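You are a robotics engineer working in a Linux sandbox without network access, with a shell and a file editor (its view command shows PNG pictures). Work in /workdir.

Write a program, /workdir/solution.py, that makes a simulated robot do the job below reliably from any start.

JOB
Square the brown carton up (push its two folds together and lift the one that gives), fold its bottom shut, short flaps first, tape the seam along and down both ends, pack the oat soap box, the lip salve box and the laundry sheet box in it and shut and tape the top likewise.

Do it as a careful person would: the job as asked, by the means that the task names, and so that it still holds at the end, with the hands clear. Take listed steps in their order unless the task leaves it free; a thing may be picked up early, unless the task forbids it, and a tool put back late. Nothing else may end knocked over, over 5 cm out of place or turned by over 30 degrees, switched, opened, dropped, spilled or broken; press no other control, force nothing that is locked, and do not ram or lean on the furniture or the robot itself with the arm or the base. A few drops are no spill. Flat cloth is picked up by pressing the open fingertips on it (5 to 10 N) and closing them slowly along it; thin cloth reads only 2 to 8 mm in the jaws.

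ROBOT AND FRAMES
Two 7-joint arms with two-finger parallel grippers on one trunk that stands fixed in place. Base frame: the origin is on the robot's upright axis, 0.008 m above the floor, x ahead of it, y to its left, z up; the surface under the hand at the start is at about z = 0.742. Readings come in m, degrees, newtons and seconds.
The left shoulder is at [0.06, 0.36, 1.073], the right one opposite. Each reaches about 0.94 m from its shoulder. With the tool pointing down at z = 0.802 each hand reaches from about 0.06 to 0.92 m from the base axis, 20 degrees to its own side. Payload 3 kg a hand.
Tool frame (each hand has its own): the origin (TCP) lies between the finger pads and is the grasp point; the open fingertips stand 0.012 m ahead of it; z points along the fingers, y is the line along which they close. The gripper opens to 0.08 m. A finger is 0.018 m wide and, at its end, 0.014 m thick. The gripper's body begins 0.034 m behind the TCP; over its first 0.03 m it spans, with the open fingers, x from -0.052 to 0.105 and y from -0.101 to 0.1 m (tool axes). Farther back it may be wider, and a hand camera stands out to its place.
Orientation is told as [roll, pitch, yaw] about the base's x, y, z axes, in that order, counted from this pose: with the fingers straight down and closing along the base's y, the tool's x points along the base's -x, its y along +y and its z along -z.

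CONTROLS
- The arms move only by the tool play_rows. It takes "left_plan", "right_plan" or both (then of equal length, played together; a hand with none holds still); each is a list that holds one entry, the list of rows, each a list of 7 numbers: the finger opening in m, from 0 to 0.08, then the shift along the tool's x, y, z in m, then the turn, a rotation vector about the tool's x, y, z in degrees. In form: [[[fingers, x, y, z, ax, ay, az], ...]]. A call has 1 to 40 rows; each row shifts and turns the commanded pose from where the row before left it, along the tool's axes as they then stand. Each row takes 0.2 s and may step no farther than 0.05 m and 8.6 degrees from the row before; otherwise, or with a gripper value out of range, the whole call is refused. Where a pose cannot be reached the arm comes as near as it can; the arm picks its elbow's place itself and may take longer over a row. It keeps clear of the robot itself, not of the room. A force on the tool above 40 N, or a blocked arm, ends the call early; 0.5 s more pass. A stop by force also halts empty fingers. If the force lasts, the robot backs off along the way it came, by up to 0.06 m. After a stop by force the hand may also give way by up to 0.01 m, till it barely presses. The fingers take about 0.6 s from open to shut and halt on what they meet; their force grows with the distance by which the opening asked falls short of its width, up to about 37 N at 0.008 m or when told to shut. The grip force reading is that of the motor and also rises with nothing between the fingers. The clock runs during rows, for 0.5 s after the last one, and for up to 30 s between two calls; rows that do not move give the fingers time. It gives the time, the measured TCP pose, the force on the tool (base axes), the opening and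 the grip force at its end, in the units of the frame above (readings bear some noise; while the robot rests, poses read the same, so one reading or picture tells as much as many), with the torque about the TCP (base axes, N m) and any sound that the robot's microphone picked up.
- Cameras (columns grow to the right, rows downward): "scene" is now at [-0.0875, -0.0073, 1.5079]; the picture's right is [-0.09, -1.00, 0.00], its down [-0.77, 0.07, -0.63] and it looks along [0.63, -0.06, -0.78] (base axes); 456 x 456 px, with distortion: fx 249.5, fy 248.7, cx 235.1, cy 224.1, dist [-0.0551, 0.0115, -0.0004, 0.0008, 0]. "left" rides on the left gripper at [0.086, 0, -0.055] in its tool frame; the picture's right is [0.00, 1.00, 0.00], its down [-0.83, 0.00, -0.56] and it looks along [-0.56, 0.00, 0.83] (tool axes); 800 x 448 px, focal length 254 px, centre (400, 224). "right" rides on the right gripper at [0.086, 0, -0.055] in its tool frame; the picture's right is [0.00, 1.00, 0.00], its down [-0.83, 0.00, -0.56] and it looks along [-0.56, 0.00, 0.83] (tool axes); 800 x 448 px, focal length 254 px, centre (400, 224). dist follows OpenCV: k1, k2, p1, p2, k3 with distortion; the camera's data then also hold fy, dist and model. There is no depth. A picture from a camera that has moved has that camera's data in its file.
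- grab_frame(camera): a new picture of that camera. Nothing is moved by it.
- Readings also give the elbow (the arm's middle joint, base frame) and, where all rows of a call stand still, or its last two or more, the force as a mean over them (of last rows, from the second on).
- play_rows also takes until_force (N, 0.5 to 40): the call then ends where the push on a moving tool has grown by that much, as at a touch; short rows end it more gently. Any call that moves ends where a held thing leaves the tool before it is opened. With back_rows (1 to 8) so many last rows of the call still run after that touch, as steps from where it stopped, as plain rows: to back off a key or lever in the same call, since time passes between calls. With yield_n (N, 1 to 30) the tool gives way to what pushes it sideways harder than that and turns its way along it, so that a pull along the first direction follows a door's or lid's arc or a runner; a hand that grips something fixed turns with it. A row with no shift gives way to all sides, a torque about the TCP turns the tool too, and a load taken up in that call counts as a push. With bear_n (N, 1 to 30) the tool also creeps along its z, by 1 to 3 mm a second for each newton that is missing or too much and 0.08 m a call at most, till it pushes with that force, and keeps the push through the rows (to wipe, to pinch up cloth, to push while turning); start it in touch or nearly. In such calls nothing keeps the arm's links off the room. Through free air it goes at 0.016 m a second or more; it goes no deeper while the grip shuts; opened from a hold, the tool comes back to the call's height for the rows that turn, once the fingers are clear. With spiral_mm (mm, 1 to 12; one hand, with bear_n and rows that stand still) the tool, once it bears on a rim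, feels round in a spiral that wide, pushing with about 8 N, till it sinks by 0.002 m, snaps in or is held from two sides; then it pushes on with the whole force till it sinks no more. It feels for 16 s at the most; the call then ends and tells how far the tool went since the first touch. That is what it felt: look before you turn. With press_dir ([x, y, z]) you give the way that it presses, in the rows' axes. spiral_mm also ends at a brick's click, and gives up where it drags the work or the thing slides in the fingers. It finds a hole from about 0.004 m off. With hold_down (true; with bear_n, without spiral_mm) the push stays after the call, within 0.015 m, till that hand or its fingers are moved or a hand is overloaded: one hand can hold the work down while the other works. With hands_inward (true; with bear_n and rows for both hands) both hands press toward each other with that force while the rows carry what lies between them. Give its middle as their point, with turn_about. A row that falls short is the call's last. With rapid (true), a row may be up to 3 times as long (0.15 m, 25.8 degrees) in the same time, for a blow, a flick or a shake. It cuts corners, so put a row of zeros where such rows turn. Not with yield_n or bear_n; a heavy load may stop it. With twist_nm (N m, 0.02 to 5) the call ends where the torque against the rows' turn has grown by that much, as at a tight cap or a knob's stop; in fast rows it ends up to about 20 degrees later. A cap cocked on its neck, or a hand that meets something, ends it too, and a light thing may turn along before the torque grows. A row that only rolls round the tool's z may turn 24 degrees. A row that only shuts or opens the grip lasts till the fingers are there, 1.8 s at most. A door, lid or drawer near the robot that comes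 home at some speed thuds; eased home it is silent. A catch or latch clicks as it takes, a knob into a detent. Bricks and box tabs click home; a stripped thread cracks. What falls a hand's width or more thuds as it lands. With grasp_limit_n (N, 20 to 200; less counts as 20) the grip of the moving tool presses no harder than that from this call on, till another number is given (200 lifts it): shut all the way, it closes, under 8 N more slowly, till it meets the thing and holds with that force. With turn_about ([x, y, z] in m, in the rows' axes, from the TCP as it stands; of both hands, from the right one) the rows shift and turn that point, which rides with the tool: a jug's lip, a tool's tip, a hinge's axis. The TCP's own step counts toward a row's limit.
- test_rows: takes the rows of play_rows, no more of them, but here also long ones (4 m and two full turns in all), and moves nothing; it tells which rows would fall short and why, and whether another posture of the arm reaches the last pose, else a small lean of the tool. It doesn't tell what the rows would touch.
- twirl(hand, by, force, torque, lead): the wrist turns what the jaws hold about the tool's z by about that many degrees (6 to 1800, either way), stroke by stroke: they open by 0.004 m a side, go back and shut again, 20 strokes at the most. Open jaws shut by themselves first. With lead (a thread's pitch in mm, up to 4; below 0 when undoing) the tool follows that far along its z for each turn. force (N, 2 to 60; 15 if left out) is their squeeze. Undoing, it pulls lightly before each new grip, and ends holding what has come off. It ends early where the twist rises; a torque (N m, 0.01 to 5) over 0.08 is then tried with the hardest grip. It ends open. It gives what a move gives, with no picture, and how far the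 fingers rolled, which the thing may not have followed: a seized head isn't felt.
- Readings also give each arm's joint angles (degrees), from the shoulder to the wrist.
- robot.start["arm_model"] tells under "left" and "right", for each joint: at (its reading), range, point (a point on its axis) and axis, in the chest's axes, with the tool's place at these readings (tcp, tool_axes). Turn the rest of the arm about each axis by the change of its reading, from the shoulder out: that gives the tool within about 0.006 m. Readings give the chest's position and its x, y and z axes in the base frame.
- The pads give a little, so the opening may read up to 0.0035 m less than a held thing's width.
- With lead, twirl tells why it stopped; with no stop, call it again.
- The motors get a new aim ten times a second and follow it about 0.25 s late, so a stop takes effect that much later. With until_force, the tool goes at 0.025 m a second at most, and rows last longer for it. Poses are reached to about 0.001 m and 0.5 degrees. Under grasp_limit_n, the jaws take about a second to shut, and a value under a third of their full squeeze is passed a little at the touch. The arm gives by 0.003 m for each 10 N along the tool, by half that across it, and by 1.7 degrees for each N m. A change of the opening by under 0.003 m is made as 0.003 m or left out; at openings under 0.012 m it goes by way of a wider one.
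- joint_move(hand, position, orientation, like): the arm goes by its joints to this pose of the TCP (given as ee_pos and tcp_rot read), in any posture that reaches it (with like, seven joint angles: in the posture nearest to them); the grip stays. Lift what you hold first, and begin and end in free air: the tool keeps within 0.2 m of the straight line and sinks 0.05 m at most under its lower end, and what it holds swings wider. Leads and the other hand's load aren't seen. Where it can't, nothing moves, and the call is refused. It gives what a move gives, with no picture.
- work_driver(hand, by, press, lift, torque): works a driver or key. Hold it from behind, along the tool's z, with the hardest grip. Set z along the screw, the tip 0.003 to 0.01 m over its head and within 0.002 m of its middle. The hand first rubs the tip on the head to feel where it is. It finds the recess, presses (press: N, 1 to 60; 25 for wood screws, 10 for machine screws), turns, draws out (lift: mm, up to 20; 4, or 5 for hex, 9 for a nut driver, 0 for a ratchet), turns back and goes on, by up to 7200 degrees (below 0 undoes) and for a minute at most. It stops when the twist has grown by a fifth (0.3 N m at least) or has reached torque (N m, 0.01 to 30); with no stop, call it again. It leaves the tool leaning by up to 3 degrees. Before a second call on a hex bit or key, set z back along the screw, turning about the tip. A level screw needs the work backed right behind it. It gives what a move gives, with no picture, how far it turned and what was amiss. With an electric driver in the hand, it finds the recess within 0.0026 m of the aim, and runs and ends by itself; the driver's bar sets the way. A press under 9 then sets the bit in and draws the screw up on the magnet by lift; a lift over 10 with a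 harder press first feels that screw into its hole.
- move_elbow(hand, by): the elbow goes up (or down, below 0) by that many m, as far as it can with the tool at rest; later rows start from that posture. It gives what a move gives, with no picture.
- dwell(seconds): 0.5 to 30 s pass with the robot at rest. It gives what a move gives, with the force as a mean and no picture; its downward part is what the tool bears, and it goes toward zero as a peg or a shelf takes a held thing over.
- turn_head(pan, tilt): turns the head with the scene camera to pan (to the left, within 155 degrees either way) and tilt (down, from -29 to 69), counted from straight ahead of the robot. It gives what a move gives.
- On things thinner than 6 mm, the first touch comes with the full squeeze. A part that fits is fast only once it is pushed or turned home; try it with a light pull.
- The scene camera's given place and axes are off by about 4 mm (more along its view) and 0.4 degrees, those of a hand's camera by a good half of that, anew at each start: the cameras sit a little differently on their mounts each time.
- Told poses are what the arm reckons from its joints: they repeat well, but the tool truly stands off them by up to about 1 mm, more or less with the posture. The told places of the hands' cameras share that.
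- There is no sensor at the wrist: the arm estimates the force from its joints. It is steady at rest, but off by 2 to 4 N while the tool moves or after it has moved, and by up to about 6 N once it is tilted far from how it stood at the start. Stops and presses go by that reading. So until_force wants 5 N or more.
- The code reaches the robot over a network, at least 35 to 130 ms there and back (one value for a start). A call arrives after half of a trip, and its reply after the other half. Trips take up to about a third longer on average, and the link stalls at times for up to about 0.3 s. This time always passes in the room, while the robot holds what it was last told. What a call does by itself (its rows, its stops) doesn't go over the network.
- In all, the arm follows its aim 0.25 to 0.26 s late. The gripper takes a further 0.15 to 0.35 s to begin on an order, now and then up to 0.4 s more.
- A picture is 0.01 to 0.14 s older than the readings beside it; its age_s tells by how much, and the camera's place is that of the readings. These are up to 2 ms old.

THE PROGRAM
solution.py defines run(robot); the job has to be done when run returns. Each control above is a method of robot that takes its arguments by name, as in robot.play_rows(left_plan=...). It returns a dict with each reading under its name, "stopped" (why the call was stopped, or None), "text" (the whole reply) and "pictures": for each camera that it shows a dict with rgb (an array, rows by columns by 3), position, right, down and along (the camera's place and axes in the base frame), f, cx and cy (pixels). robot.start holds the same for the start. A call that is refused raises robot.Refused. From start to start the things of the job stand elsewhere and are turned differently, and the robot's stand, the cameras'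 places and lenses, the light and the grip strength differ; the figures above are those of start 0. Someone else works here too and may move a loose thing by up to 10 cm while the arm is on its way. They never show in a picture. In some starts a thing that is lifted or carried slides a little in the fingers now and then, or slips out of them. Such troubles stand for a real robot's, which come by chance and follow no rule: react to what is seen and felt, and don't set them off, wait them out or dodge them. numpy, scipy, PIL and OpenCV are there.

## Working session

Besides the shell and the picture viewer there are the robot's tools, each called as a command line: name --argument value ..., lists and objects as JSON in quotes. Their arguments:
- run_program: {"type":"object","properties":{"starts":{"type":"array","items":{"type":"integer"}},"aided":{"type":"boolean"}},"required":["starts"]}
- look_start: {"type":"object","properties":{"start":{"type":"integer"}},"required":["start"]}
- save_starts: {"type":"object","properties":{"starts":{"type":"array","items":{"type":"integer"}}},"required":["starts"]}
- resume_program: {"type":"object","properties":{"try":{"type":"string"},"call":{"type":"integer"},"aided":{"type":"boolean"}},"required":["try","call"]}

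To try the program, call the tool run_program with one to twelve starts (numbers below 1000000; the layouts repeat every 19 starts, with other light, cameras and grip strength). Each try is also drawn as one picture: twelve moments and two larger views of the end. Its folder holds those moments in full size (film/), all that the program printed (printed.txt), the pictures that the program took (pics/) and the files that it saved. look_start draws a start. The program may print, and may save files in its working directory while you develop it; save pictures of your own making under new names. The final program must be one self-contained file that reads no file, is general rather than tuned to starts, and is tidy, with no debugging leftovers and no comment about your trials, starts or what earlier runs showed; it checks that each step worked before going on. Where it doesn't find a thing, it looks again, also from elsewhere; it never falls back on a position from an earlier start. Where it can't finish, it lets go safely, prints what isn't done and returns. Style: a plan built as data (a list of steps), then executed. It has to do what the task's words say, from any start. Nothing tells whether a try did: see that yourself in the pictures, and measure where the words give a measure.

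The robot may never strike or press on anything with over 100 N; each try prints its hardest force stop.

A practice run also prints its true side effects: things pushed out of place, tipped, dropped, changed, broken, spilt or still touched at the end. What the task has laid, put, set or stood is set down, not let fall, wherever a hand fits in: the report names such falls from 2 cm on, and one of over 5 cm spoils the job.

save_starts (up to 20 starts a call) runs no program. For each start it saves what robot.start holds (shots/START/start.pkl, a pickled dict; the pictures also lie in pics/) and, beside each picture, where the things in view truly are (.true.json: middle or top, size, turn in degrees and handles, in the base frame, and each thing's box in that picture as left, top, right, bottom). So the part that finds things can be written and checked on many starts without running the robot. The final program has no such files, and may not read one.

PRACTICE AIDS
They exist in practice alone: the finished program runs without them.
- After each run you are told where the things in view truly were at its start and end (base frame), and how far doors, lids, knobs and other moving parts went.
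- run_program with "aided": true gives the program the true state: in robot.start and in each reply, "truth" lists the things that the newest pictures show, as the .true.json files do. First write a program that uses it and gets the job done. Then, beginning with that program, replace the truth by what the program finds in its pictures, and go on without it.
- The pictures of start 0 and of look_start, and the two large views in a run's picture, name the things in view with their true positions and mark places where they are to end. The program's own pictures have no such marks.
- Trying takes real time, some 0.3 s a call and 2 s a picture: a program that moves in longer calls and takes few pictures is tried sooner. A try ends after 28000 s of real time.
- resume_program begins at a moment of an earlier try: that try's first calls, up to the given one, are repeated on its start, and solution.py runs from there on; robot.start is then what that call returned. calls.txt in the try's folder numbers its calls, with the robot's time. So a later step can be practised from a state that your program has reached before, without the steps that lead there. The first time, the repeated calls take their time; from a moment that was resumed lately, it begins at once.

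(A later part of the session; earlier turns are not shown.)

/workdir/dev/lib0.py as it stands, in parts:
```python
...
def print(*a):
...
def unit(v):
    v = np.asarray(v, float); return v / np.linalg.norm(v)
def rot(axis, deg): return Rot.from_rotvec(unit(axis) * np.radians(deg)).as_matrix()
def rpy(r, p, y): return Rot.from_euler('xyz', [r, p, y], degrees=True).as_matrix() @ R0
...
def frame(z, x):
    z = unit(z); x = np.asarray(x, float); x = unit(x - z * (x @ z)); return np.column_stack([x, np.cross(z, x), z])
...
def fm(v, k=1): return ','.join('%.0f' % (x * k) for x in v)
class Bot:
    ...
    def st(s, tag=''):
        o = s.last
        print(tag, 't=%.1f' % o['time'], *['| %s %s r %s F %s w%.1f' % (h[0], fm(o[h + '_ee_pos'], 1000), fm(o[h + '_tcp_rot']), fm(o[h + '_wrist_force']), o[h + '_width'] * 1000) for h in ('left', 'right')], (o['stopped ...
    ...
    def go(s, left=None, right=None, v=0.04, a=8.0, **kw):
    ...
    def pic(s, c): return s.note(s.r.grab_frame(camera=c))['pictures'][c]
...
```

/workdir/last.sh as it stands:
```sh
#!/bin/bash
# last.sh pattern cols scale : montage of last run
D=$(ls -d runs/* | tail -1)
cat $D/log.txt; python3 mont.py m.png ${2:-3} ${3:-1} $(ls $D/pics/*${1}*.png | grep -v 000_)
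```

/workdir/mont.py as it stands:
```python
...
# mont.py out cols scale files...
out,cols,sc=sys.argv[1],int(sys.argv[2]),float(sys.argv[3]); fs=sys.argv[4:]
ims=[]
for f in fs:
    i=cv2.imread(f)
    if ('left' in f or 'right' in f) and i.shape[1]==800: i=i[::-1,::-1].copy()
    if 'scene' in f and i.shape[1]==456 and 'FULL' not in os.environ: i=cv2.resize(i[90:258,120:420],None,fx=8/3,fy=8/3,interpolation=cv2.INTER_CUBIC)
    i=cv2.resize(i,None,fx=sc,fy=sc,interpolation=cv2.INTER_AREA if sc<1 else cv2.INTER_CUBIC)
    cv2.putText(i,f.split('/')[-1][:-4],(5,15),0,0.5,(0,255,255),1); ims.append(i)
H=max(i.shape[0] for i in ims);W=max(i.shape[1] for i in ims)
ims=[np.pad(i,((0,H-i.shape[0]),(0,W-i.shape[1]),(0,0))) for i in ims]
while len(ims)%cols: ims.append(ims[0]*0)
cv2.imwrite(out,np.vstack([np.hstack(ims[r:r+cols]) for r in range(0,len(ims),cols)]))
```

View /workdir/m.png

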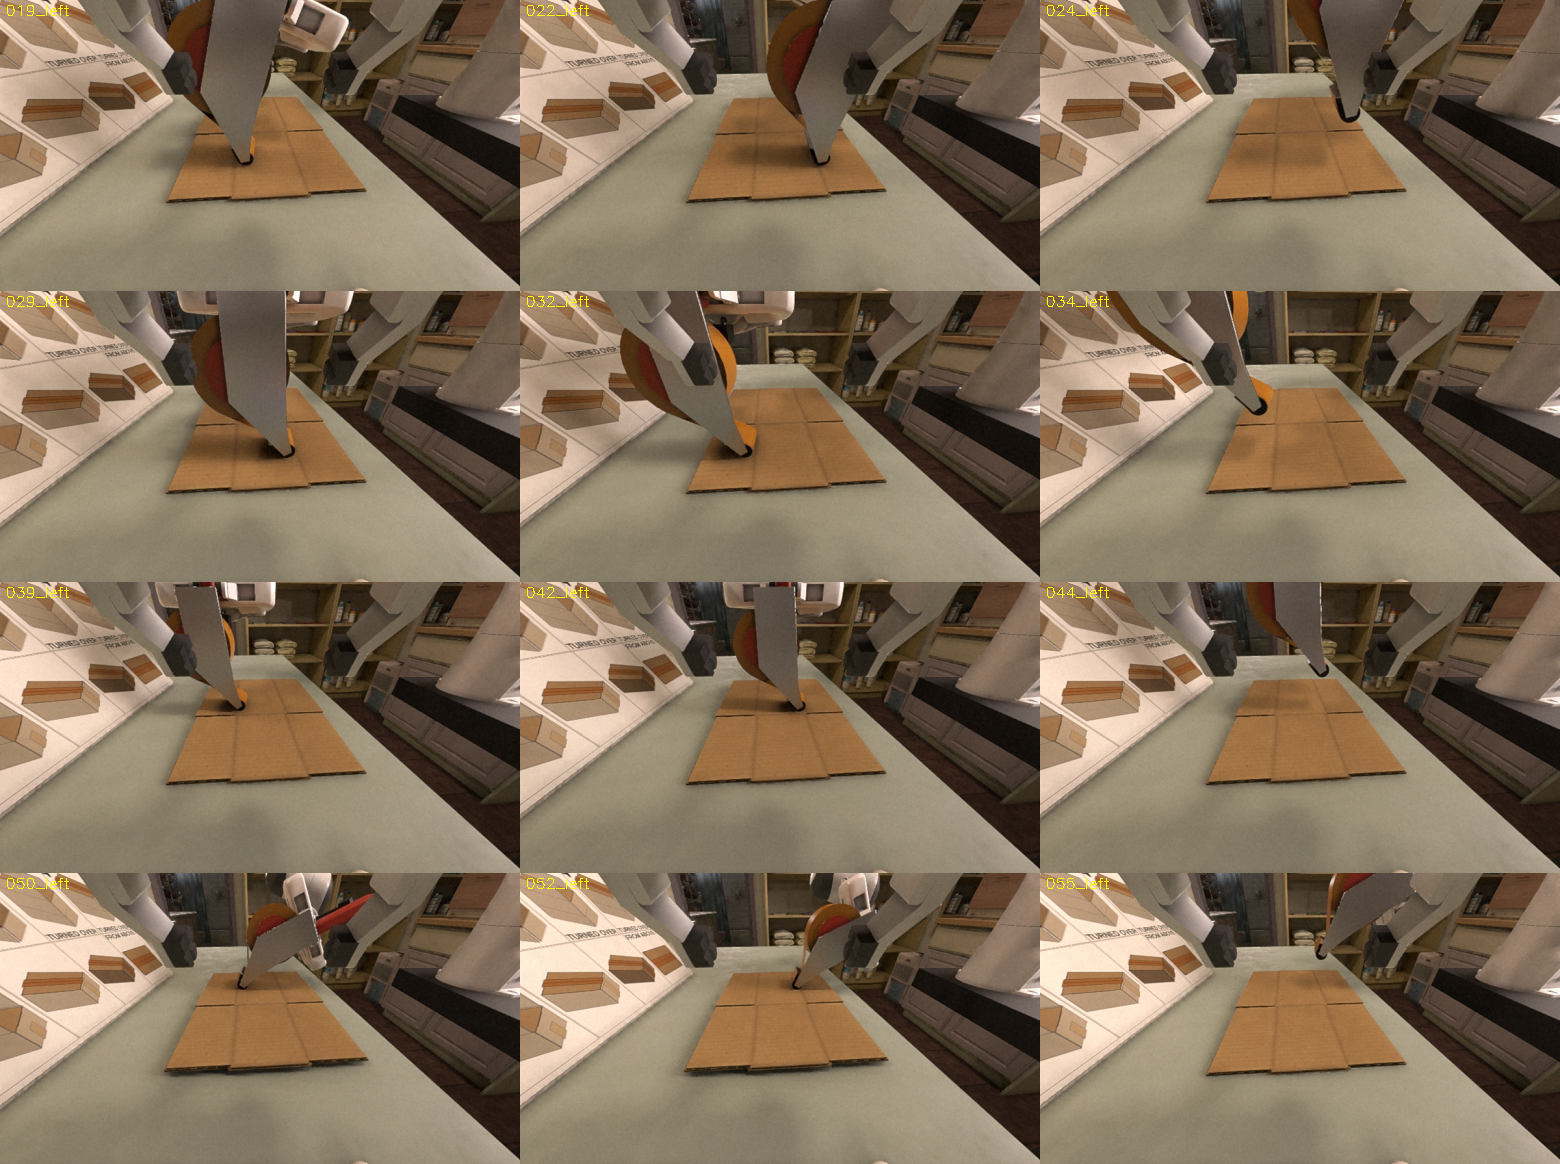

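```bash
cd /workdir; cat > dev/common.py <<'E'
TIP=np.array([0.009,0,0.012])
sind=lambda a:np.sin(np.radians(a)); cosd=lambda a:np.cos(np.radians(a))
def lean(n,o,beta):
    return frame(-(n*cosd(beta)+o*sind(beta)),o*cosd(beta)-n*sind(beta))
def at(p,R,w=None,tip=TIP): return (p-R@tip,R,w)
def Q(b,h): return fm(b.last[h+'_joint angles'])
E
cat > dev/e6.py <<'E'
def run(robot):
    b = Bot(robot)
    C=np.array(b.T['brown carton back wall']['pivot']); c=np.array(b.T['brown carton']['centre']); zt=0.7423
    u=unit((C-c)*[1,1,0]); c[2]=zt; A=c-0.11*u; B=c+0.11*u; v=np.cross(Z,u)
    RL=frame(-Z*cosd(8)+u*sind(8),-u); RR=lean(u,Z,78)
    L=lambda p:at(p,RL,0.06,TIP*[-1,1,1]); Rr=lambda p:at(p,RR,0.05)
    hl=0.0036*Z; hr=0.0085*Z
    b.go(left=[L(A-0.012*u+0.1*Z),L(A-0.012*u+0.02*Z)],right=[Rr(B+0.162*u+0.1*Z),Rr(B+0.162*u+0.02*Z)])
    b.go(left=[L(A-0.012*u+hl),L(A+hl+0.011*u)],right=[Rr(B+0.162*u+hr),Rr(B+0.139*u+hr)],v=0.003); b.st()
    th=2
    def arc(t1):
        nonlocal th
        n=int(np.ceil(abs(t1-th)/2)); aa=np.linspace(th,t1,n+1)[1:]
        pre=lambda a:np.interp(a,[6,20,35],[0.011,0.005,0.003])
        back=lambda a:max(0,0.042-0.068/np.tan(np.radians(a)))+max(0,a-62)*0.001
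        b.go(right=[Rr(B+hl+(0.1495-pre(a))*(u*cosd(a)+Z*sind(a))) for a in aa],left=[L(A+hl+(pre(a)-back(a))*u) for a in aa]); b.st(t1); b.tr(); th=t1
    for t in (20,55,70,90): arc(t)
    A=np.array(b.T['brown carton']['centre'])-0.11*u; A[2]=zt; B=A+0.22*u
    o=lambda ps:Z*cosd(ps)+v*sind(ps)
    beta=25; H=0.095
    RL=lean(-u,o(-45),beta)
    b.go(left=[(b.cmd['left'][0]-0.03*u+0.15*Z,),(A-0.13*u+0.2*Z,rpy(0,0,0)),at(A-0.05*u+0.13*Z,RL,0.05),at(A-0.02*u+H*Z,RL)]); b.st(); print(Q(b,'left'))
    b.go(left=at(A-0.0036*u+H*Z,RL),v=0.004); b.st(); b.tr()
    b.go(right=[at(B+0.004*u+0.154*Z,lean(u,Z,60)),at(B+0.0046*u+0.14*Z,lean(u,Z,45)),at(B+0.0036*u+0.13*Z,lean(u,Z,beta)),at(B+0.0036*u+0.11*Z,lean(u,o(-45),beta))],v=0.01,a=4); b.st(); b.tr(); print(Q(b,'right'))
    b.go(right=at(B+0.0036*u+(H+0.005)*Z,lean(u,o(-45),beta)),v=0.004)
    b.go(right=(b.cmd['right'][0]-0.005*u,),left=(b.cmd['left'][0]+0.005*u,),v=0.002); b.st(); b.tr()
    M=(A+B)/2+0.078*Z; P={h:b.cmd[h] for h in b.cmd}
    def carry(a,lift):
        T=rot(np.cross(Z,v),a); z=0.078*cosd(a)+0.127*sind(a)-0.078+lift
        return {h:(M+z*Z+T@(P[h][0]-M),T@P[h][1]) for h in P}
    for seq in ([(0,0.01)]+[(a,0.012) for a in range(5,46,5)],[(a,0.012) for a in range(50,91,5)],[(90,0.004),(90,0.0)]):
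        ps=[carry(*x) for x in seq]; b.go(left=[p['left'] for p in ps],right=[p['right'] for p in ps],v=0.01); b.st(); b.tr(); print(Q(b,'left'),Q(b,'right'))
    b.pic('left'); b.pic('right')
    b.go(right=(b.cmd['right'][0]+0.06*u,),left=(b.cmd['left'][0]-0.06*u,),v=0.004); b.st(); b.tr()
E
cat dev/lib0.py dev/common.py dev/e6.py > solution.py
```

```text
(no output)
```

run_program --starts '[0]' --aided true

```text
start 0: the program ran to its end; ended at 45 s after 28 calls; force stops 0; side effects: none; picture: runs/011_start0/film.png
truly, at the start (base frame, m): brown carton middle [0.635, -0.165, 0.744], turned -86.0 degrees; oat soap box middle [0.562, 0.257, 0.762], turned -156.0 degrees; brown carton inside top [0.59, -0.168, 0.821], turned -86.0 degrees; lip salve box middle [0.592, 0.178, 0.757], turned -165.0 degrees; laundry sheet box middle [0.619, 0.103, 0.761], turned -158.0 degrees; brown carton back wall middle [0.646, -0.314, 0.753], turned to 178.0 degrees (shut 90.0, open 0.0); brown carton back bottom flap middle [0.558, -0.321, 0.753], turned to 0.0 degrees (shut 90.0, open 0.0); toiletries tray middle [0.59, 0.182, 0.747], turned -160.0 degrees; brown carton back top flap middle [0.735, -0.307, 0.753], turned to 0.0 degrees (shut 90.0, open 0.0); brown carton left wall middle [0.632, -0.13, 0.751], turned to 2.0 degrees (shut 90.0, open 0.0); brown carton front bottom flap middle [0.546, -0.171, 0.744], turned to 0.0 degrees (shut 90.0, open 0.0); brown carton left bottom flap middle [0.548, -0.136, 0.751], turned to 0.0 degrees (shut 90.0, open 0.0); brown carton front top flap middle [0.724, -0.158, 0.744], turned to 0.0 degrees (shut 90.0, open 0.0); brown carton left top flap middle [0.717, -0.123, 0.751], turned to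 0.0 degrees (shut 90.0, open 0.0); carton leaflet middle [1.0, -0.207, 0.875], turned -89.0 degrees; red tape gun middle [0.753, -0.576, 0.771], turned 2.0 degrees
truly, at the end (base frame, m): brown carton middle [0.631, -0.073, 0.744], turned -85.0 degrees; oat soap box middle [0.562, 0.257, 0.762], turned -156.0 degrees; brown carton inside top [0.586, -0.077, 0.821], turned -85.0 degrees; lip salve box middle [0.592, 0.178, 0.757], turned -165.0 degrees; laundry sheet box middle [0.619, 0.103, 0.761], turned -158.0 degrees; brown carton back wall middle [0.644, -0.221, 0.773], turned to 170.5 degrees (shut 90.0, open 0.0); brown carton back top flap middle [0.733, -0.212, 0.773], turned to 0.0 degrees (shut 90.0, open 0.0); brown carton right bottom flap middle [0.563, -0.265, 0.756], turned to -0.0 degrees (shut 90.0, open 0.0); brown carton back bottom flap middle [0.556, -0.229, 0.773], turned to 0.0 degrees (shut 90.0, open 0.0); brown carton left wall middle [0.627, -0.037, 0.76], turned to 9.5 degrees (shut 90.0, open 0.0); toiletries tray middle [0.59, 0.182, 0.747], turned -160.0 degrees; brown carton left top flap middle [0.712, -0.029, 0.76], turned to -0.0 degrees (shut 90.0, open 0.0); brown carton left bottom flap middle [0.543, -0.045, 0.76], turned to 0.0 degrees (shut 90.0, open 0.0); brown carton front top flap middle [0.719, -0.065, 0.744], turned to 0.0 degrees (shut 90.0, open 0.0); brown carton front bottom flap middle [0.542, -0.082, 0.744], turned to 0.0 degrees (shut 90.0, open 0.0); red tape gun middle [0.753, -0.576, 0.771], turned 2.0 degrees
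truly, parts that move: brown carton back wall turns from 90 (shut) to 0 (open) degrees: 178 at the start, 116 to 178 on the way, 170.5 at the end; brown carton back bottom flap turns from 90 (shut) to 0 (open) degrees: 0 at the start, 0 to 0 on the way, 0 at the end; brown carton back top flap turns from 90 (shut) to 0 (open) degrees: 0 at the start, 0 to 0 on the way, 0 at the end; brown carton left wall turns from 90 (shut) to 0 (open) degrees: 2 at the start, 2 to 64 on the way, 9.5 at the end; brown carton front bottom flap turns from 90 (shut) to 0 (open) degrees: 0 at the start, 0 to 0 on the way, 0 at the end; brown carton left bottom flap turns from 90 (shut) to 0 (open) degrees: 0 at the start, 0 to 0 on the way, 0 at the end; brown carton front top flap turns from 90 (shut) to 0 (open) degrees: 0 at the start, 0 to 0 on the way, 0 at the end; brown carton left top flap turns from 90 (shut) to 0 (open) degrees: 0 at the start, 0 to 0 on the way, -0 at the end
```

```bash
cd /workdir; ./last.sh "" 4 0.5 | sed 's/ [bt][bflr]=-\?0\(\.[0-9]\)\?\b//g'
```

```text
 t=6.7 | l 629,-46,757 r -0,-7,-86 F -4,22,7 w60.0 | r 655,-435,762 r 0,11,-86 F 1,-21,-2 w50.0 
20 t=9.2 | l 627,-44,757 r -0,-8,-86 F -0,11,2 w60.0 | r 655,-426,806 r 0,12,-86 F 1,-10,-1 w50.0 
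    wb=160.5 wl=19.5 ('bro', [0.637, -0.164, 0.744], -86.0, 0)
55 t=13.5 | l 626,-43,756 r -0,-8,-86 F 0,8,0 w60.0 | r 652,-373,878 r 0,12,-85 F -0,-7,2 w50.0 
    wb=125.5 wl=54.5 wr=54.5 ('bro', [0.636, -0.165, 0.744], -85.0, 0)
70 t=15.8 | l 624,-21,757 r 0,-8,-86 F 1,0,3 w60.0 | r 648,-338,894 r 0,12,-86 F -1,-4,-2 w50.0 
    wb=121.2 wl=58.8 wr=58.8 ('bro', [0.634, -0.144, 0.748], -86.0, 2)
90 t=18.4 | l 621,23,757 r 0,-8,-86 F 1,-0,3 w60.0 | r 644,-288,902 r 0,12,-86 F -2,-4,1 w50.0 
    wb=116 wl=64 wr=64 ('bro', [0.63, -0.107, 0.748], -86.0, 2)
 t=24.9 | l 621,38,834 r -67,40,38 F 2,1,-0 w50.0 | r 644,-286,902 r 0,12,-86 F -0,0,-0 w50.0 
-8,41,31,116,116,42,-34
 t=26.4 | l 622,21,834 r -67,40,38 F 1,3,-0 w50.0 | r 644,-286,902 r 0,12,-86 F -1,0,0 w50.0 
    wb=160.5 wl=19.5 ('bro', [0.629, -0.073, 0.744], -84.0, 0)
 t=32.5 | l 622,22,834 r -67,40,38 F 1,0,0 w50.0 | r 643,-235,851 r 67,40,-29 F -2,1,1 w50.0 
    wb=166.9 wl=13.1 ('bro', [0.629, -0.073, 0.744], -84.0, 0)
-18,36,16,118,84,63,-18
 t=35.0 | l 622,17,834 r -67,40,38 F 2,2,-1 w50.0 | r 642,-229,841 r 67,40,-29 F -3,-1,-0 w50.0 
    wb=170.5 wl=9.5 ('bro', [0.631, -0.073, 0.744], -85.0, 0)
 t=37.8 | l 631,18,907 r 0,65,94 F 2,0,-1 w50.0 | r 655,-228,912 r -0,65,-86 F -3,-0,0 w50.0 
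    wb=170.5 wl=9.5 ('bro', [0.631, -0.073, 0.744], -85.0, 0)
-6,34,31,112,81,42,44 -13,32,11,108,63,72,43
 t=40.3 | l 634,18,878 r 67,40,151 F 3,0,0 w50.0 | r 659,-228,879 r -67,40,-142 F -2,-2,2 w50.0 
    wb=170.5 wl=9.5 ('bro', [0.631, -0.073, 0.744], -85.0, 0)
-5,46,25,99,66,64,92 -11,49,8,88,54,93,88
 t=41.3 | l 635,18,866 r 67,40,151 F 3,-1,-1 w50.0 | r 660,-228,867 r -67,40,-142 F -1,1,2 w50.0 
    wb=170.5 wl=9.5 ('bro', [0.631, -0.073, 0.744], -85.0, 0)
-4,47,25,98,66,63,91 -11,50,8,87,54,92,88
 t=45.2 | l 630,77,866 r 67,40,151 F 2,-2,-1 w50.0 | r 664,-288,867 r -67,40,-142 F -1,2,1 w50.0 
    wb=170.5 wl=9.5 ('bro', [0.631, -0.073, 0.744], -85.0, 0)
```

View /workdir/m.png

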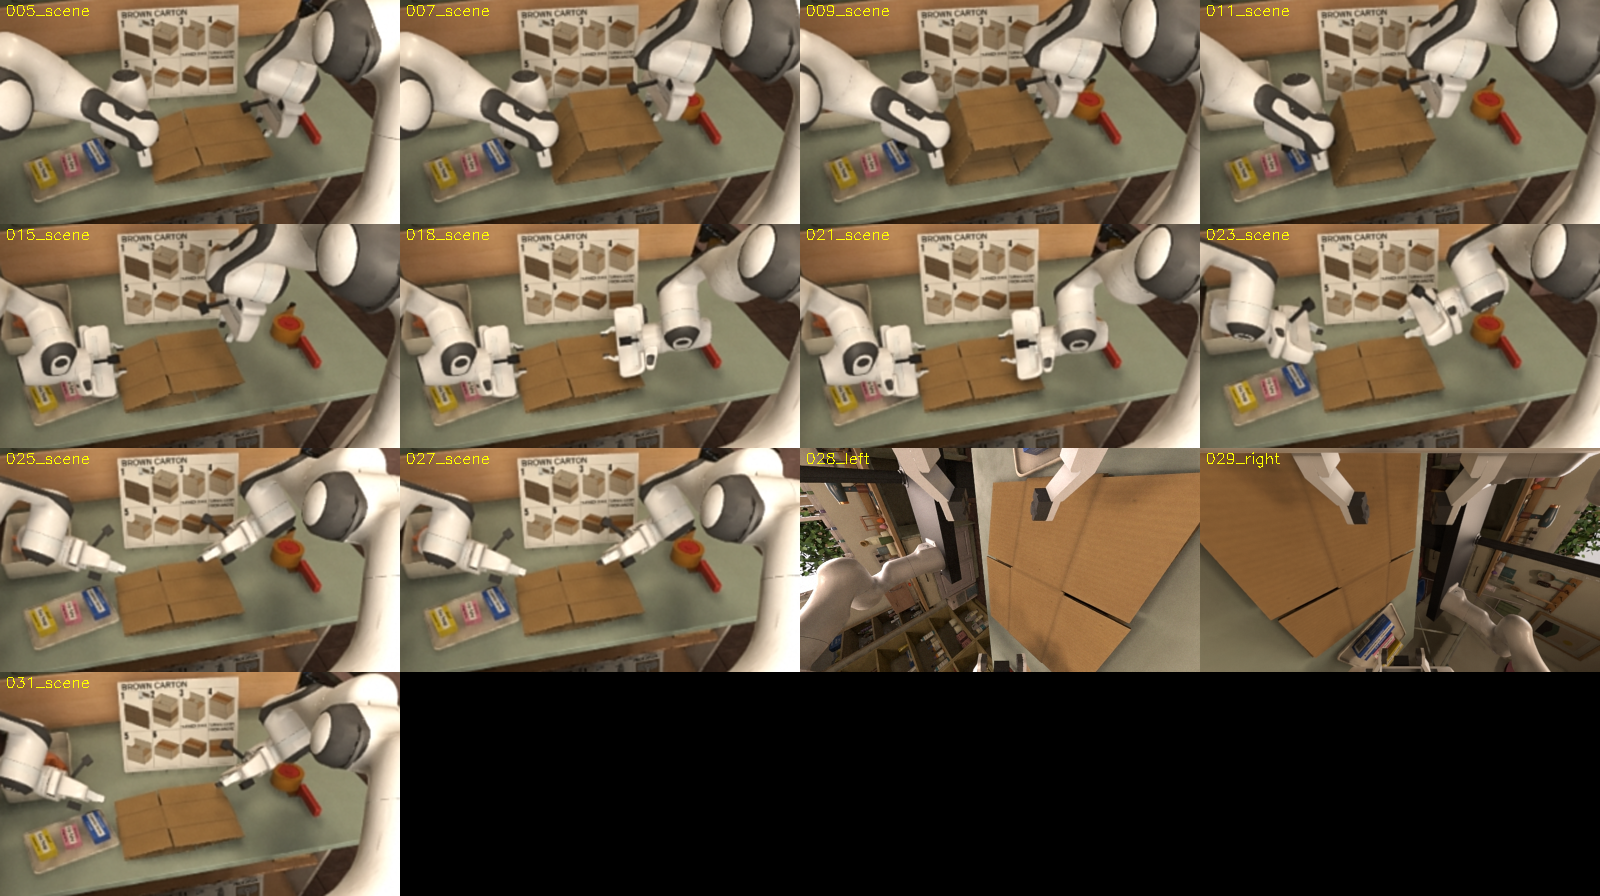

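```bash
cd /workdir; cat > dev/e6.py <<'E'
def run(robot):
    b = Bot(robot)
    C=np.array(b.T['brown carton back wall']['pivot']); c=np.array(b.T['brown carton']['centre']); zt=0.7423
    u=unit((C-c)*[1,1,0]); c[2]=zt; A=c-0.11*u; B=c+0.11*u; v=np.cross(Z,u)
    RR=lean(u,Z,78)
    L=lambda p,t=8:at(p,frame(-Z*cosd(t)+u*sind(t),-u),0.06,TIP*[-1,1,1]); Rr=lambda p:at(p,RR,0.05)
    hl=0.0036*Z; hr=0.0085*Z
    b.go(left=[L(A-0.012*u+0.1*Z),L(A-0.012*u+0.02*Z)],right=[Rr(B+0.162*u+0.1*Z),Rr(B+0.162*u+0.02*Z)])
    b.go(left=[L(A-0.012*u+hl),L(A+hl+0.011*u)],right=[Rr(B+0.162*u+hr),Rr(B+0.139*u+hr)],v=0.003); b.st()
    th=2
    def arc(t1):
        nonlocal th
        n=int(np.ceil(abs(t1-th)/2)); aa=np.linspace(th,t1,n+1)[1:]
        pre=lambda a:np.interp(a,[6,20,35,60,90],[0.011,0.005,0.004,0.004,0.001])
        prr=lambda a:np.interp(a,[6,20,35,60,90],[0.011,0.005,0.004,0.004,0.004])
        sh=lambda a:0.15*(1-cosd(a))*u
        tl=lambda a:np.interp(a,[50,70,100],[8,25,52]); hh=lambda a:np.interp(a,[50,70,100],[0.0036,0.009,0.06])
        b.go(right=[Rr(B+sh(a)+hl+(0.1495-prr(a))*(u*cosd(a)+Z*sind(a))) for a in aa],
             left=[L(A+sh(a)+hh(a)*Z+(pre(a)+(hh(a)-0.0036)/np.tan(np.radians(a))-0.0036*sind(a))*u,tl(a)) for a in aa]); b.st(t1); b.tr(); th=t1
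    for t in (50,70,85,100): arc(t)
    B=B+0.15*(1-cosd(100))*u
    b.go(left=[(b.cmd['left'][0]-0.04*u+0.02*Z,),L(A+0.25*Z)]); b.st(); b.tr()
    def over(t1,pre):
        nonlocal th
        n=int(np.ceil(abs(t1-th)/3)); aa=np.linspace(th,t1,n+1)[1:]
        b.go(right=[Rr(B+hl+(0.1495-pre)*(u*cosd(a)+Z*sind(a))) for a in aa]); b.st(t1); b.tr(); th=t1
    over(120,0.004); over(140,0.003); over(150,0.002); over(120,0); over(100,0); over(80,-0.001); over(60,-0.003)
E
cat dev/lib0.py dev/common.py dev/e6.py > solution.py; sed -i "s/^cat \$D\/log.txt;/sed 's\/ [bt][bflr]=-\\\\?0\\\\(\\\\.[0-9]\\\\)\\\\?\\\\b\/\/g' \$D\/log.txt;/" last.sh; cat last.sh
```

```text
#!/bin/bash
# last.sh pattern cols scale : montage of last run
D=$(ls -d runs/* | tail -1)
sed 's/ [bt][bflr]=-\?0\(\.[0-9]\)\?\b//g' $D/log.txt; python3 mont.py m.png ${2:-3} ${3:-1} $(ls $D/pics/*${1}*.png | grep -v 000_)
```

run_program --starts '[0]' --aided true

```text
start 0: the program ran to its end; ended at 34 s after 26 calls; force stops 4, the hardest at 54 N; side effects: care carton right is still touched; picture: runs/012_start0/film.png
truly, at the start (base frame, m): brown carton middle [0.635, -0.165, 0.744], turned -86.0 degrees; oat soap box middle [0.562, 0.257, 0.762], turned -156.0 degrees; brown carton inside top [0.59, -0.168, 0.821], turned -86.0 degrees; lip salve box middle [0.592, 0.178, 0.757], turned -165.0 degrees; laundry sheet box middle [0.619, 0.103, 0.761], turned -158.0 degrees; brown carton back wall middle [0.646, -0.314, 0.753], turned to 178.0 degrees (shut 90.0, open 0.0); brown carton back bottom flap middle [0.558, -0.321, 0.753], turned to 0.0 degrees (shut 90.0, open 0.0); toiletries tray middle [0.59, 0.182, 0.747], turned -160.0 degrees; brown carton back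 top flap middle [0.735, -0.307, 0.753], turned to 0.0 degrees (shut 90.0, open 0.0); brown carton left wall middle [0.632, -0.13, 0.751], turned to 2.0 degrees (shut 90.0, open 0.0); brown carton front bottom flap middle [0.546, -0.171, 0.744], turned to 0.0 degrees (shut 90.0, open 0.0); brown carton left bottom flap middle [0.548, -0.136, 0.751], turned to 0.0 degrees (shut 90.0, open 0.0); brown carton front top flap middle [0.724, -0.158, 0.744], turned to 0.0 degrees (shut 90.0, open 0.0); brown carton left top flap middle [0.717, -0.123, 0.751], turned to 0.0 degrees (shut 90.0, open 0.0); carton leaflet middle [1.0, -0.207, 0.875], turned -89.0 degrees; red tape gun middle [0.753, -0.576, 0.771], turned 2.0 degrees
truly, at the end (base frame, m): brown carton middle [0.646, -0.344, 0.744], turned -85.0 degrees; oat soap box middle [0.562, 0.257, 0.762], turned -156.0 degrees; lip salve box middle [0.592, 0.178, 0.757], turned -165.0 degrees; laundry sheet box middle [0.619, 0.103, 0.761], turned -158.0 degrees; brown carton right wall middle [0.658, -0.491, 0.811], turned to 61.1 degrees (shut 90.0, open 0.0); brown carton back wall middle [0.652, -0.416, 0.879], turned to 118.9 degrees (shut 90.0, open 0.0); brown carton right bottom flap middle [0.573, -0.498, 0.811], turned to -0.0 degrees (shut 90.0, open 0.0); brown carton back top flap middle [0.74, -0.409, 0.879], turned to 0.1 degrees (shut 90.0, open 0.0); brown carton back bottom flap middle [0.563, -0.423, 0.879], turned to 0.1 degrees (shut 90.0, open 0.0); red tape gun middle [0.753, -0.576, 0.771], turned 2.0 degrees; brown carton front top flap middle [0.735, -0.337, 0.744], turned to 0.1 degrees (shut 90.0, open 0.0); brown carton front bottom flap middle [0.558, -0.351, 0.744], turned to 0.3 degrees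 (shut 90.0, open 0.0); brown carton left wall middle [0.64, -0.268, 0.813], turned to 61.1 degrees (shut 90.0, open 0.0); brown carton left top flap middle [0.725, -0.262, 0.813], turned to 0.0 degrees (shut 90.0, open 0.0); brown carton left bottom flap middle [0.556, -0.275, 0.813], turned to 0.0 degrees (shut 90.0, open 0.0); toiletries tray middle [0.59, 0.182, 0.747], turned -160.0 degrees
truly, parts that move: brown carton back wall turns from 90 (shut) to 0 (open) degrees: 178 at the start, 45 to 178 on the way, 118.9 at the end; brown carton back bottom flap turns from 90 (shut) to 0 (open) degrees: 0 at the start, 0 to 0.1 on the way, 0.1 at the end; brown carton back top flap turns from 90 (shut) to 0 (open) degrees: 0 at the start, 0 to 0.1 on the way, 0.1 at the end; brown carton left wall turns from 90 (shut) to 0 (open) degrees: 2 at the start, 2 to 135 on the way, 61.1 at the end; brown carton front bottom flap turns from 90 (shut) to 0 (open) degrees: 0 at the start, 0 to 0.3 on the way, 0.3 at the end; brown carton left bottom flap turns from 90 (shut) to 0 (open) degrees: 0 at the start, 0 to 0 on the way, 0 at the end; brown carton front top flap turns from 90 (shut) to 0 (open) degrees: 0 at the start, 0 to 0.1 on the way, 0.1 at the end; brown carton left top flap turns from 90 (shut) to 0 (open) degrees: 0 at the start, 0 to 0 on the way, 0 at the end
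```

```bash
cd /workdir; ./last.sh "" 4 0.5
```

```text
 t=6.7 | l 628,-46,757 r -0,-7,-86 F -4,22,7 w60.0 | r 655,-435,762 r 0,11,-86 F 1,-21,-2 w50.0 
50 t=12.2 | l 630,-94,756 r -0,-8,-86 F 0,10,1 w60.0 | r 656,-435,869 r 0,12,-86 F 0,-6,2 w50.0 
    wb=131.1 wl=48.9 ('bro', [0.64, -0.215, 0.744], -86.0, 0)
STOP stopped in row 10 (left hand): the force on the tool passed its limit at 40 N (the readings are from after the
70 t=15.0 | l 633,-134,757 r 0,-23,-86 F 1,3,3 w60.0 | r 657,-436,895 r 0,12,-86 F -1,-2,-1 w50.0 stopped in row 10 (left hand):
    wb=111.1 wl=68.9 wr=68.9 ('bro', [0.643, -0.258, 0.746], -86.0, 1)
85 t=17.2 | l 637,-175,781 r 0,-38,-86 F 1,7,-2 w60.0 | r 657,-436,905 r 0,12,-86 F -1,-3,6 w50.0 
    wb=88.2 wl=91.8 wr=91.8 ('bro', [0.646, -0.298, 0.761], -86.0, 9)
100 t=19.5 | l 640,-199,804 r 0,-52,-86 F -2,11,1 w60.0 | r 657,-437,906 r 0,12,-86 F -1,-1,12 w50.0 
    wb=74.3 wl=105.7 wr=105.7 ('bro', [0.649, -0.319, 0.774], -86.0, 16)
 t=21.7 | l 625,-44,1003 r 0,-8,-86 F 2,-0,-0 w60.0 | r 657,-437,906 r 0,12,-86 F -1,-2,11 w50.0 
    wb=90.5 wl=89.5 wr=89.6 ('bro', [0.648, -0.314, 0.744], -86.0, 0)
SHORT right 0.01673302001833927
120 t=23.8 | l 625,-44,1004 r 0,-8,-86 F 1,-2,1 w60.0 | r 654,-384,898 r 0,13,-86 F -8,6,31 w50.0 
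    wb=69.6 wl=110.4 ('bro', [0.648, -0.315, 0.744], -86.0, 0)
STOP stopped in row 3 (right hand): the force on the tool passed its limit at 40 N (the readings are from after the
140 t=24.9 | l 626,-44,1003 r 0,-8,-86 F 3,0,1 w60.0 | r 651,-386,866 r -0,12,-85 F -1,-0,1 w49.9 stopped in row 3 (right hand):
    wb=45.2 wl=134.8 wr=134.8 ('bro', [0.65, -0.37, 0.744], -85.0, 0)
STOP stopped in row 4 (right hand): the force on the tool passed its limit at 52 N (the readings are from after the
150 t=26.3 | l 626,-44,1003 r 0,-8,-86 F 1,-0,-0 w60.0 | r 655,-352,865 r 0,12,-86 F -0,-1,5 w50.0 stopped in row 4 (right hand):
    wb=45 wl=135 wr=135 ('bro', [0.653, -0.336, 0.744], -85.0, 0)
STOP stopped in row 2 (right hand): the force on the tool passed its limit at 54 N (the readings are from after the
120 t=27.3 | l 626,-44,1003 r 0,-8,-86 F 4,-1,1 w60.0 | r 657,-350,865 r 0,12,-86 F -1,1,4 w50.0 stopped in row 2 (right hand):
    wb=45 wl=135 wr=135 ('bro', [0.654, -0.334, 0.744], -85.0, 0)
100 t=29.6 | l 626,-44,1003 r 0,-8,-86 F 3,0,0 w60.0 | r 656,-436,903 r 0,12,-86 F -0,2,2 w49.9 
    wb=76.7 wl=103.3 wr=103.3 ('bro', [0.647, -0.349, 0.744], -85.0, 0)
80 t=31.6 | l 626,-44,1003 r 0,-8,-86 F 3,0,0 w60.0 | r 660,-489,905 r 0,12,-86 F 0,1,4 w49.9 
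    wb=97 wl=83 wr=83 ('bro', [0.647, -0.349, 0.744], -85.0, 0)
60 t=33.6 | l 626,-44,1003 r 0,-8,-86 F 3,0,0 w60.0 | r 663,-538,887 r 0,12,-86 F -2,0,-1 w50.0 
    wb=118.9 wl=61.1 wr=61.1 ('bro', [0.646, -0.344, 0.744], -85.0, 0)
```

```bash
cd /workdir && ls && ls runs dev && cat dev/lib0.py dev/common.py && cat last.sh mont.py
```

```text
dev
last.sh
m.png
m_r.png
m_scene.png
mont.py
pics
runs
shots
show.py
solution.py
start0
dev:
common.py
e1.py
e2.py
e3.py
e4.py
e5.py
e6.py
kin.py
lib0.py
off.py
vis.py

runs:
002_start0
003_start0
004_start0
005_start0
006_start0
007_start0
008_start0
009_start0
010_start0
011_start0
012_start0
import numpy as np, cv2, json, time
from scipy.spatial.transform import Rotation as Rot, Slerp
np.set_printoptions(precision=4, suppress=True, linewidth=200)
def print(*a):
    open('log.txt','a').write(' '.join(str(x) for x in a)+'\n')
R0 = np.diag([-1.0, 1.0, -1.0])
Z = np.array([0, 0, 1.0])
def unit(v):
    v = np.asarray(v, float); return v / np.linalg.norm(v)
def rot(axis, deg): return Rot.from_rotvec(unit(axis) * np.radians(deg)).as_matrix()
def rpy(r, p, y): return Rot.from_euler('xyz', [r, p, y], degrees=True).as_matrix() @ R0
def to_rpy(R): return Rot.from_matrix(R @ R0.T).as_euler('xyz', degrees=True)
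def frame(z, x):
    z = unit(z); x = np.asarray(x, float); x = unit(x - z * (x @ z)); return np.column_stack([x, np.cross(z, x), z])
CAM_P = np.array([0.086, 0, -0.055]); CAM_R = np.column_stack([[0, 1, 0], [-0.827, 0, -0.562], [-0.562, 0, 0.827]])
def cam_pose(eye, target, down):
    a = unit(np.subtract(target, eye)); d = np.asarray(down, float); d = unit(d - a * (d @ a))
    R = np.column_stack([np.cross(d, a), d, a]) @ CAM_R.T
    R = Rot.from_matrix(R).as_matrix()
    return np.asarray(eye) - R @ CAM_P, R
def fm(v, k=1): return ','.join('%.0f' % (x * k) for x in v)
class Bot:
    def __init__(s, robot):
        s.r = robot; s.last = robot.start; s.cmd = {}; s.w = {}; s.T = {}
        s.note(robot.start)
        for h in ('left', 'right'):
            s.cmd[h] = s.pose(h); s.w[h] = s.last[h + '_width']
            if s.last[h + '_finger_force'] > 5: s.w[h] = 0.0
    def note(s, o):
        if 'left_ee_pos' in o: s.last = o
        tr = o.get('truth')
        if tr:
            if isinstance(tr, dict): tr = tr.get('things', [])
            for t in tr: s.T[t['name']] = t
        return o
    def pose(s, h): return np.array(s.last[h + '_ee_pos']), rpy(*s.last[h + '_tcp_rot'])
    def F(s, h): return np.array(s.last[h + '_wrist_force'])
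    def st(s, tag=''):
        o = s.last
        print(tag, 't=%.1f' % o['time'], *['| %s %s r %s F %s w%.1f' % (h[0], fm(o[h + '_ee_pos'], 1000), fm(o[h + '_tcp_rot']), fm(o[h + '_wrist_force']), o[h + '_width'] * 1000) for h in ('left', 'right')], (o['stopped'] or '')[:30])
    def play(s, seq, **kw):
        n = len(next(iter(seq.values())))
        for i in range(0, n, 40):
            args = {}
            for h, ps in seq.items():
                p, R = s.cmd[h]; rows = []
                for q, Q, w in ps[i:i + 40]:
                    rows.append([float(w)] + (R.T @ (q - p)).tolist() + Rot.from_matrix(R.T @ Q).as_rotvec(degrees=True).tolist()); p, R = q, Q
                args[h + '_plan'] = [rows]; s.cmd[h] = (p, R); s.w[h] = w
            o = s.note(s.r.play_rows(**args, **kw))
            if o['stopped'] or kw.get('bear_n') or kw.get('yield_n'):
                for h in seq: s.cmd[h] = s.pose(h)
            if o['stopped']:
                print('STOP', o['stopped'][:110]); return o
            extra = [l for l in o['text'].split('\n') if not l.startswith(('time', 'left_', 'right_', 'chest', 'head', 'stops so', 'left joints', 'right joints'))]
            if extra: print('TEXT', extra)
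            for h in seq:
                e = np.linalg.norm(s.pose(h)[0] - s.cmd[h][0])
                if e > 0.012: print('SHORT', h, e); s.cmd[h] = s.pose(h)
        return o
    def go(s, left=None, right=None, v=0.04, a=8.0, **kw):
        paths = {h: (g if isinstance(g, list) else [g]) for h, g in (('left', left), ('right', right)) if g is not None}
        seq = {h: [] for h in paths}; cur = {h: (*s.cmd[h], s.w[h]) for h in paths}
        for k in range(max(len(p) for p in paths.values())):
            tg = {}; n = 1
            for h, P in paths.items():
                g = tuple(P[min(k, len(P) - 1)]) + (None, None)
                tg[h] = tuple(c if x is None else (np.asarray(x, float)) for c, x in zip(cur[h], g))
                n = max(n, int(np.ceil(np.linalg.norm(tg[h][0] - cur[h][0]) / v - 1e-6)), int(np.ceil(np.degrees(Rot.from_matrix(cur[h][1].T @ tg[h][1]).magnitude()) / a - 1e-6)))
            for h in paths:
                rv = Rot.from_matrix(cur[h][1].T @ tg[h][1]).as_rotvec()
                for i in range(1, n + 1):
                    seq[h].append((cur[h][0] + (tg[h][0] - cur[h][0]) * i / n, cur[h][1] @ Rot.from_rotvec(rv * i / n).as_matrix(), float(tg[h][2])))
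            cur = tg
        return s.play(seq, **kw)
    def grip(s, h, w, **kw): return s.go(**{h: (None, None, w)}, **kw)
    def jm(s, h, p, R, like=None):
        kw = {} if like is None else {'like': [float(x) for x in like]}
        o = s.note(s.r.joint_move(hand=h, position=[float(x) for x in p], orientation=to_rpy(R).tolist(), **kw)); s.cmd[h] = s.pose(h); return o
    def pic(s, c): return s.note(s.r.grab_frame(camera=c))['pictures'][c]
    def tr(s, cam='scene', full=False, gun=False):
        s.T = {}
        for c in cam.split(): s.pic(c)
        out = []
        for n, t in s.T.items():
            if 'now' in t: out.append('%s=%g' % (''.join(w[0] for w in n.split()[2:4])[::-1], t['now']))
        print('   ', ' '.join(sorted(out)), *[(n[:3], *[v for k, v in s.T[n].items() if k in ('centre', 'yaw', 'tilt')]) for n in ('brown carton', 'red tape gun')[:1 + gun] if n in s.T])
        if full:
            for n, t in s.T.items(): print('      ', t)

def pad():
    print('.' * 2600)
TIP=np.array([0.009,0,0.012])
sind=lambda a:np.sin(np.radians(a)); cosd=lambda a:np.cos(np.radians(a))
def lean(n,o,beta):
    return frame(-(n*cosd(beta)+o*sind(beta)),o*cosd(beta)-n*sind(beta))
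def at(p,R,w=None,tip=TIP): return (p-R@tip,R,w)
def Q(b,h): return fm(b.last[h+'_joint angles'])
#!/bin/bash
# last.sh pattern cols scale : montage of last run
D=$(ls -d runs/* | tail -1)
sed 's/ [bt][bflr]=-\?0\(\.[0-9]\)\?\b//g' $D/log.txt; python3 mont.py m.png ${2:-3} ${3:-1} $(ls $D/pics/*${1}*.png | grep -v 000_)
import os,sys,cv2,glob,numpy as np
# mont.py out cols scale files...
out,cols,sc=sys.argv[1],int(sys.argv[2]),float(sys.argv[3]); fs=sys.argv[4:]
ims=[]
for f in fs:
    i=cv2.imread(f)
    if ('left' in f or 'right' in f) and i.shape[1]==800: i=i[::-1,::-1].copy()
    if 'scene' in f and i.shape[1]==456 and 'FULL' not in os.environ: i=cv2.resize(i[90:258,120:420],None,fx=8/3,fy=8/3,interpolation=cv2.INTER_CUBIC)
    i=cv2.resize(i,None,fx=sc,fy=sc,interpolation=cv2.INTER_AREA if sc<1 else cv2.INTER_CUBIC)
    cv2.putText(i,f.split('/')[-1][:-4],(5,15),0,0.5,(0,255,255),1); ims.append(i)
H=max(i.shape[0] for i in ims);W=max(i.shape[1] for i in ims)
ims=[np.pad(i,((0,H-i.shape[0]),(0,W-i.shape[1]),(0,0))) for i in ims]
while len(ims)%cols: ims.append(ims[0]*0)
cv2.imwrite(out,np.vstack([np.hstack(ims[r:r+cols]) for r in range(0,len(ims),cols)]))
```

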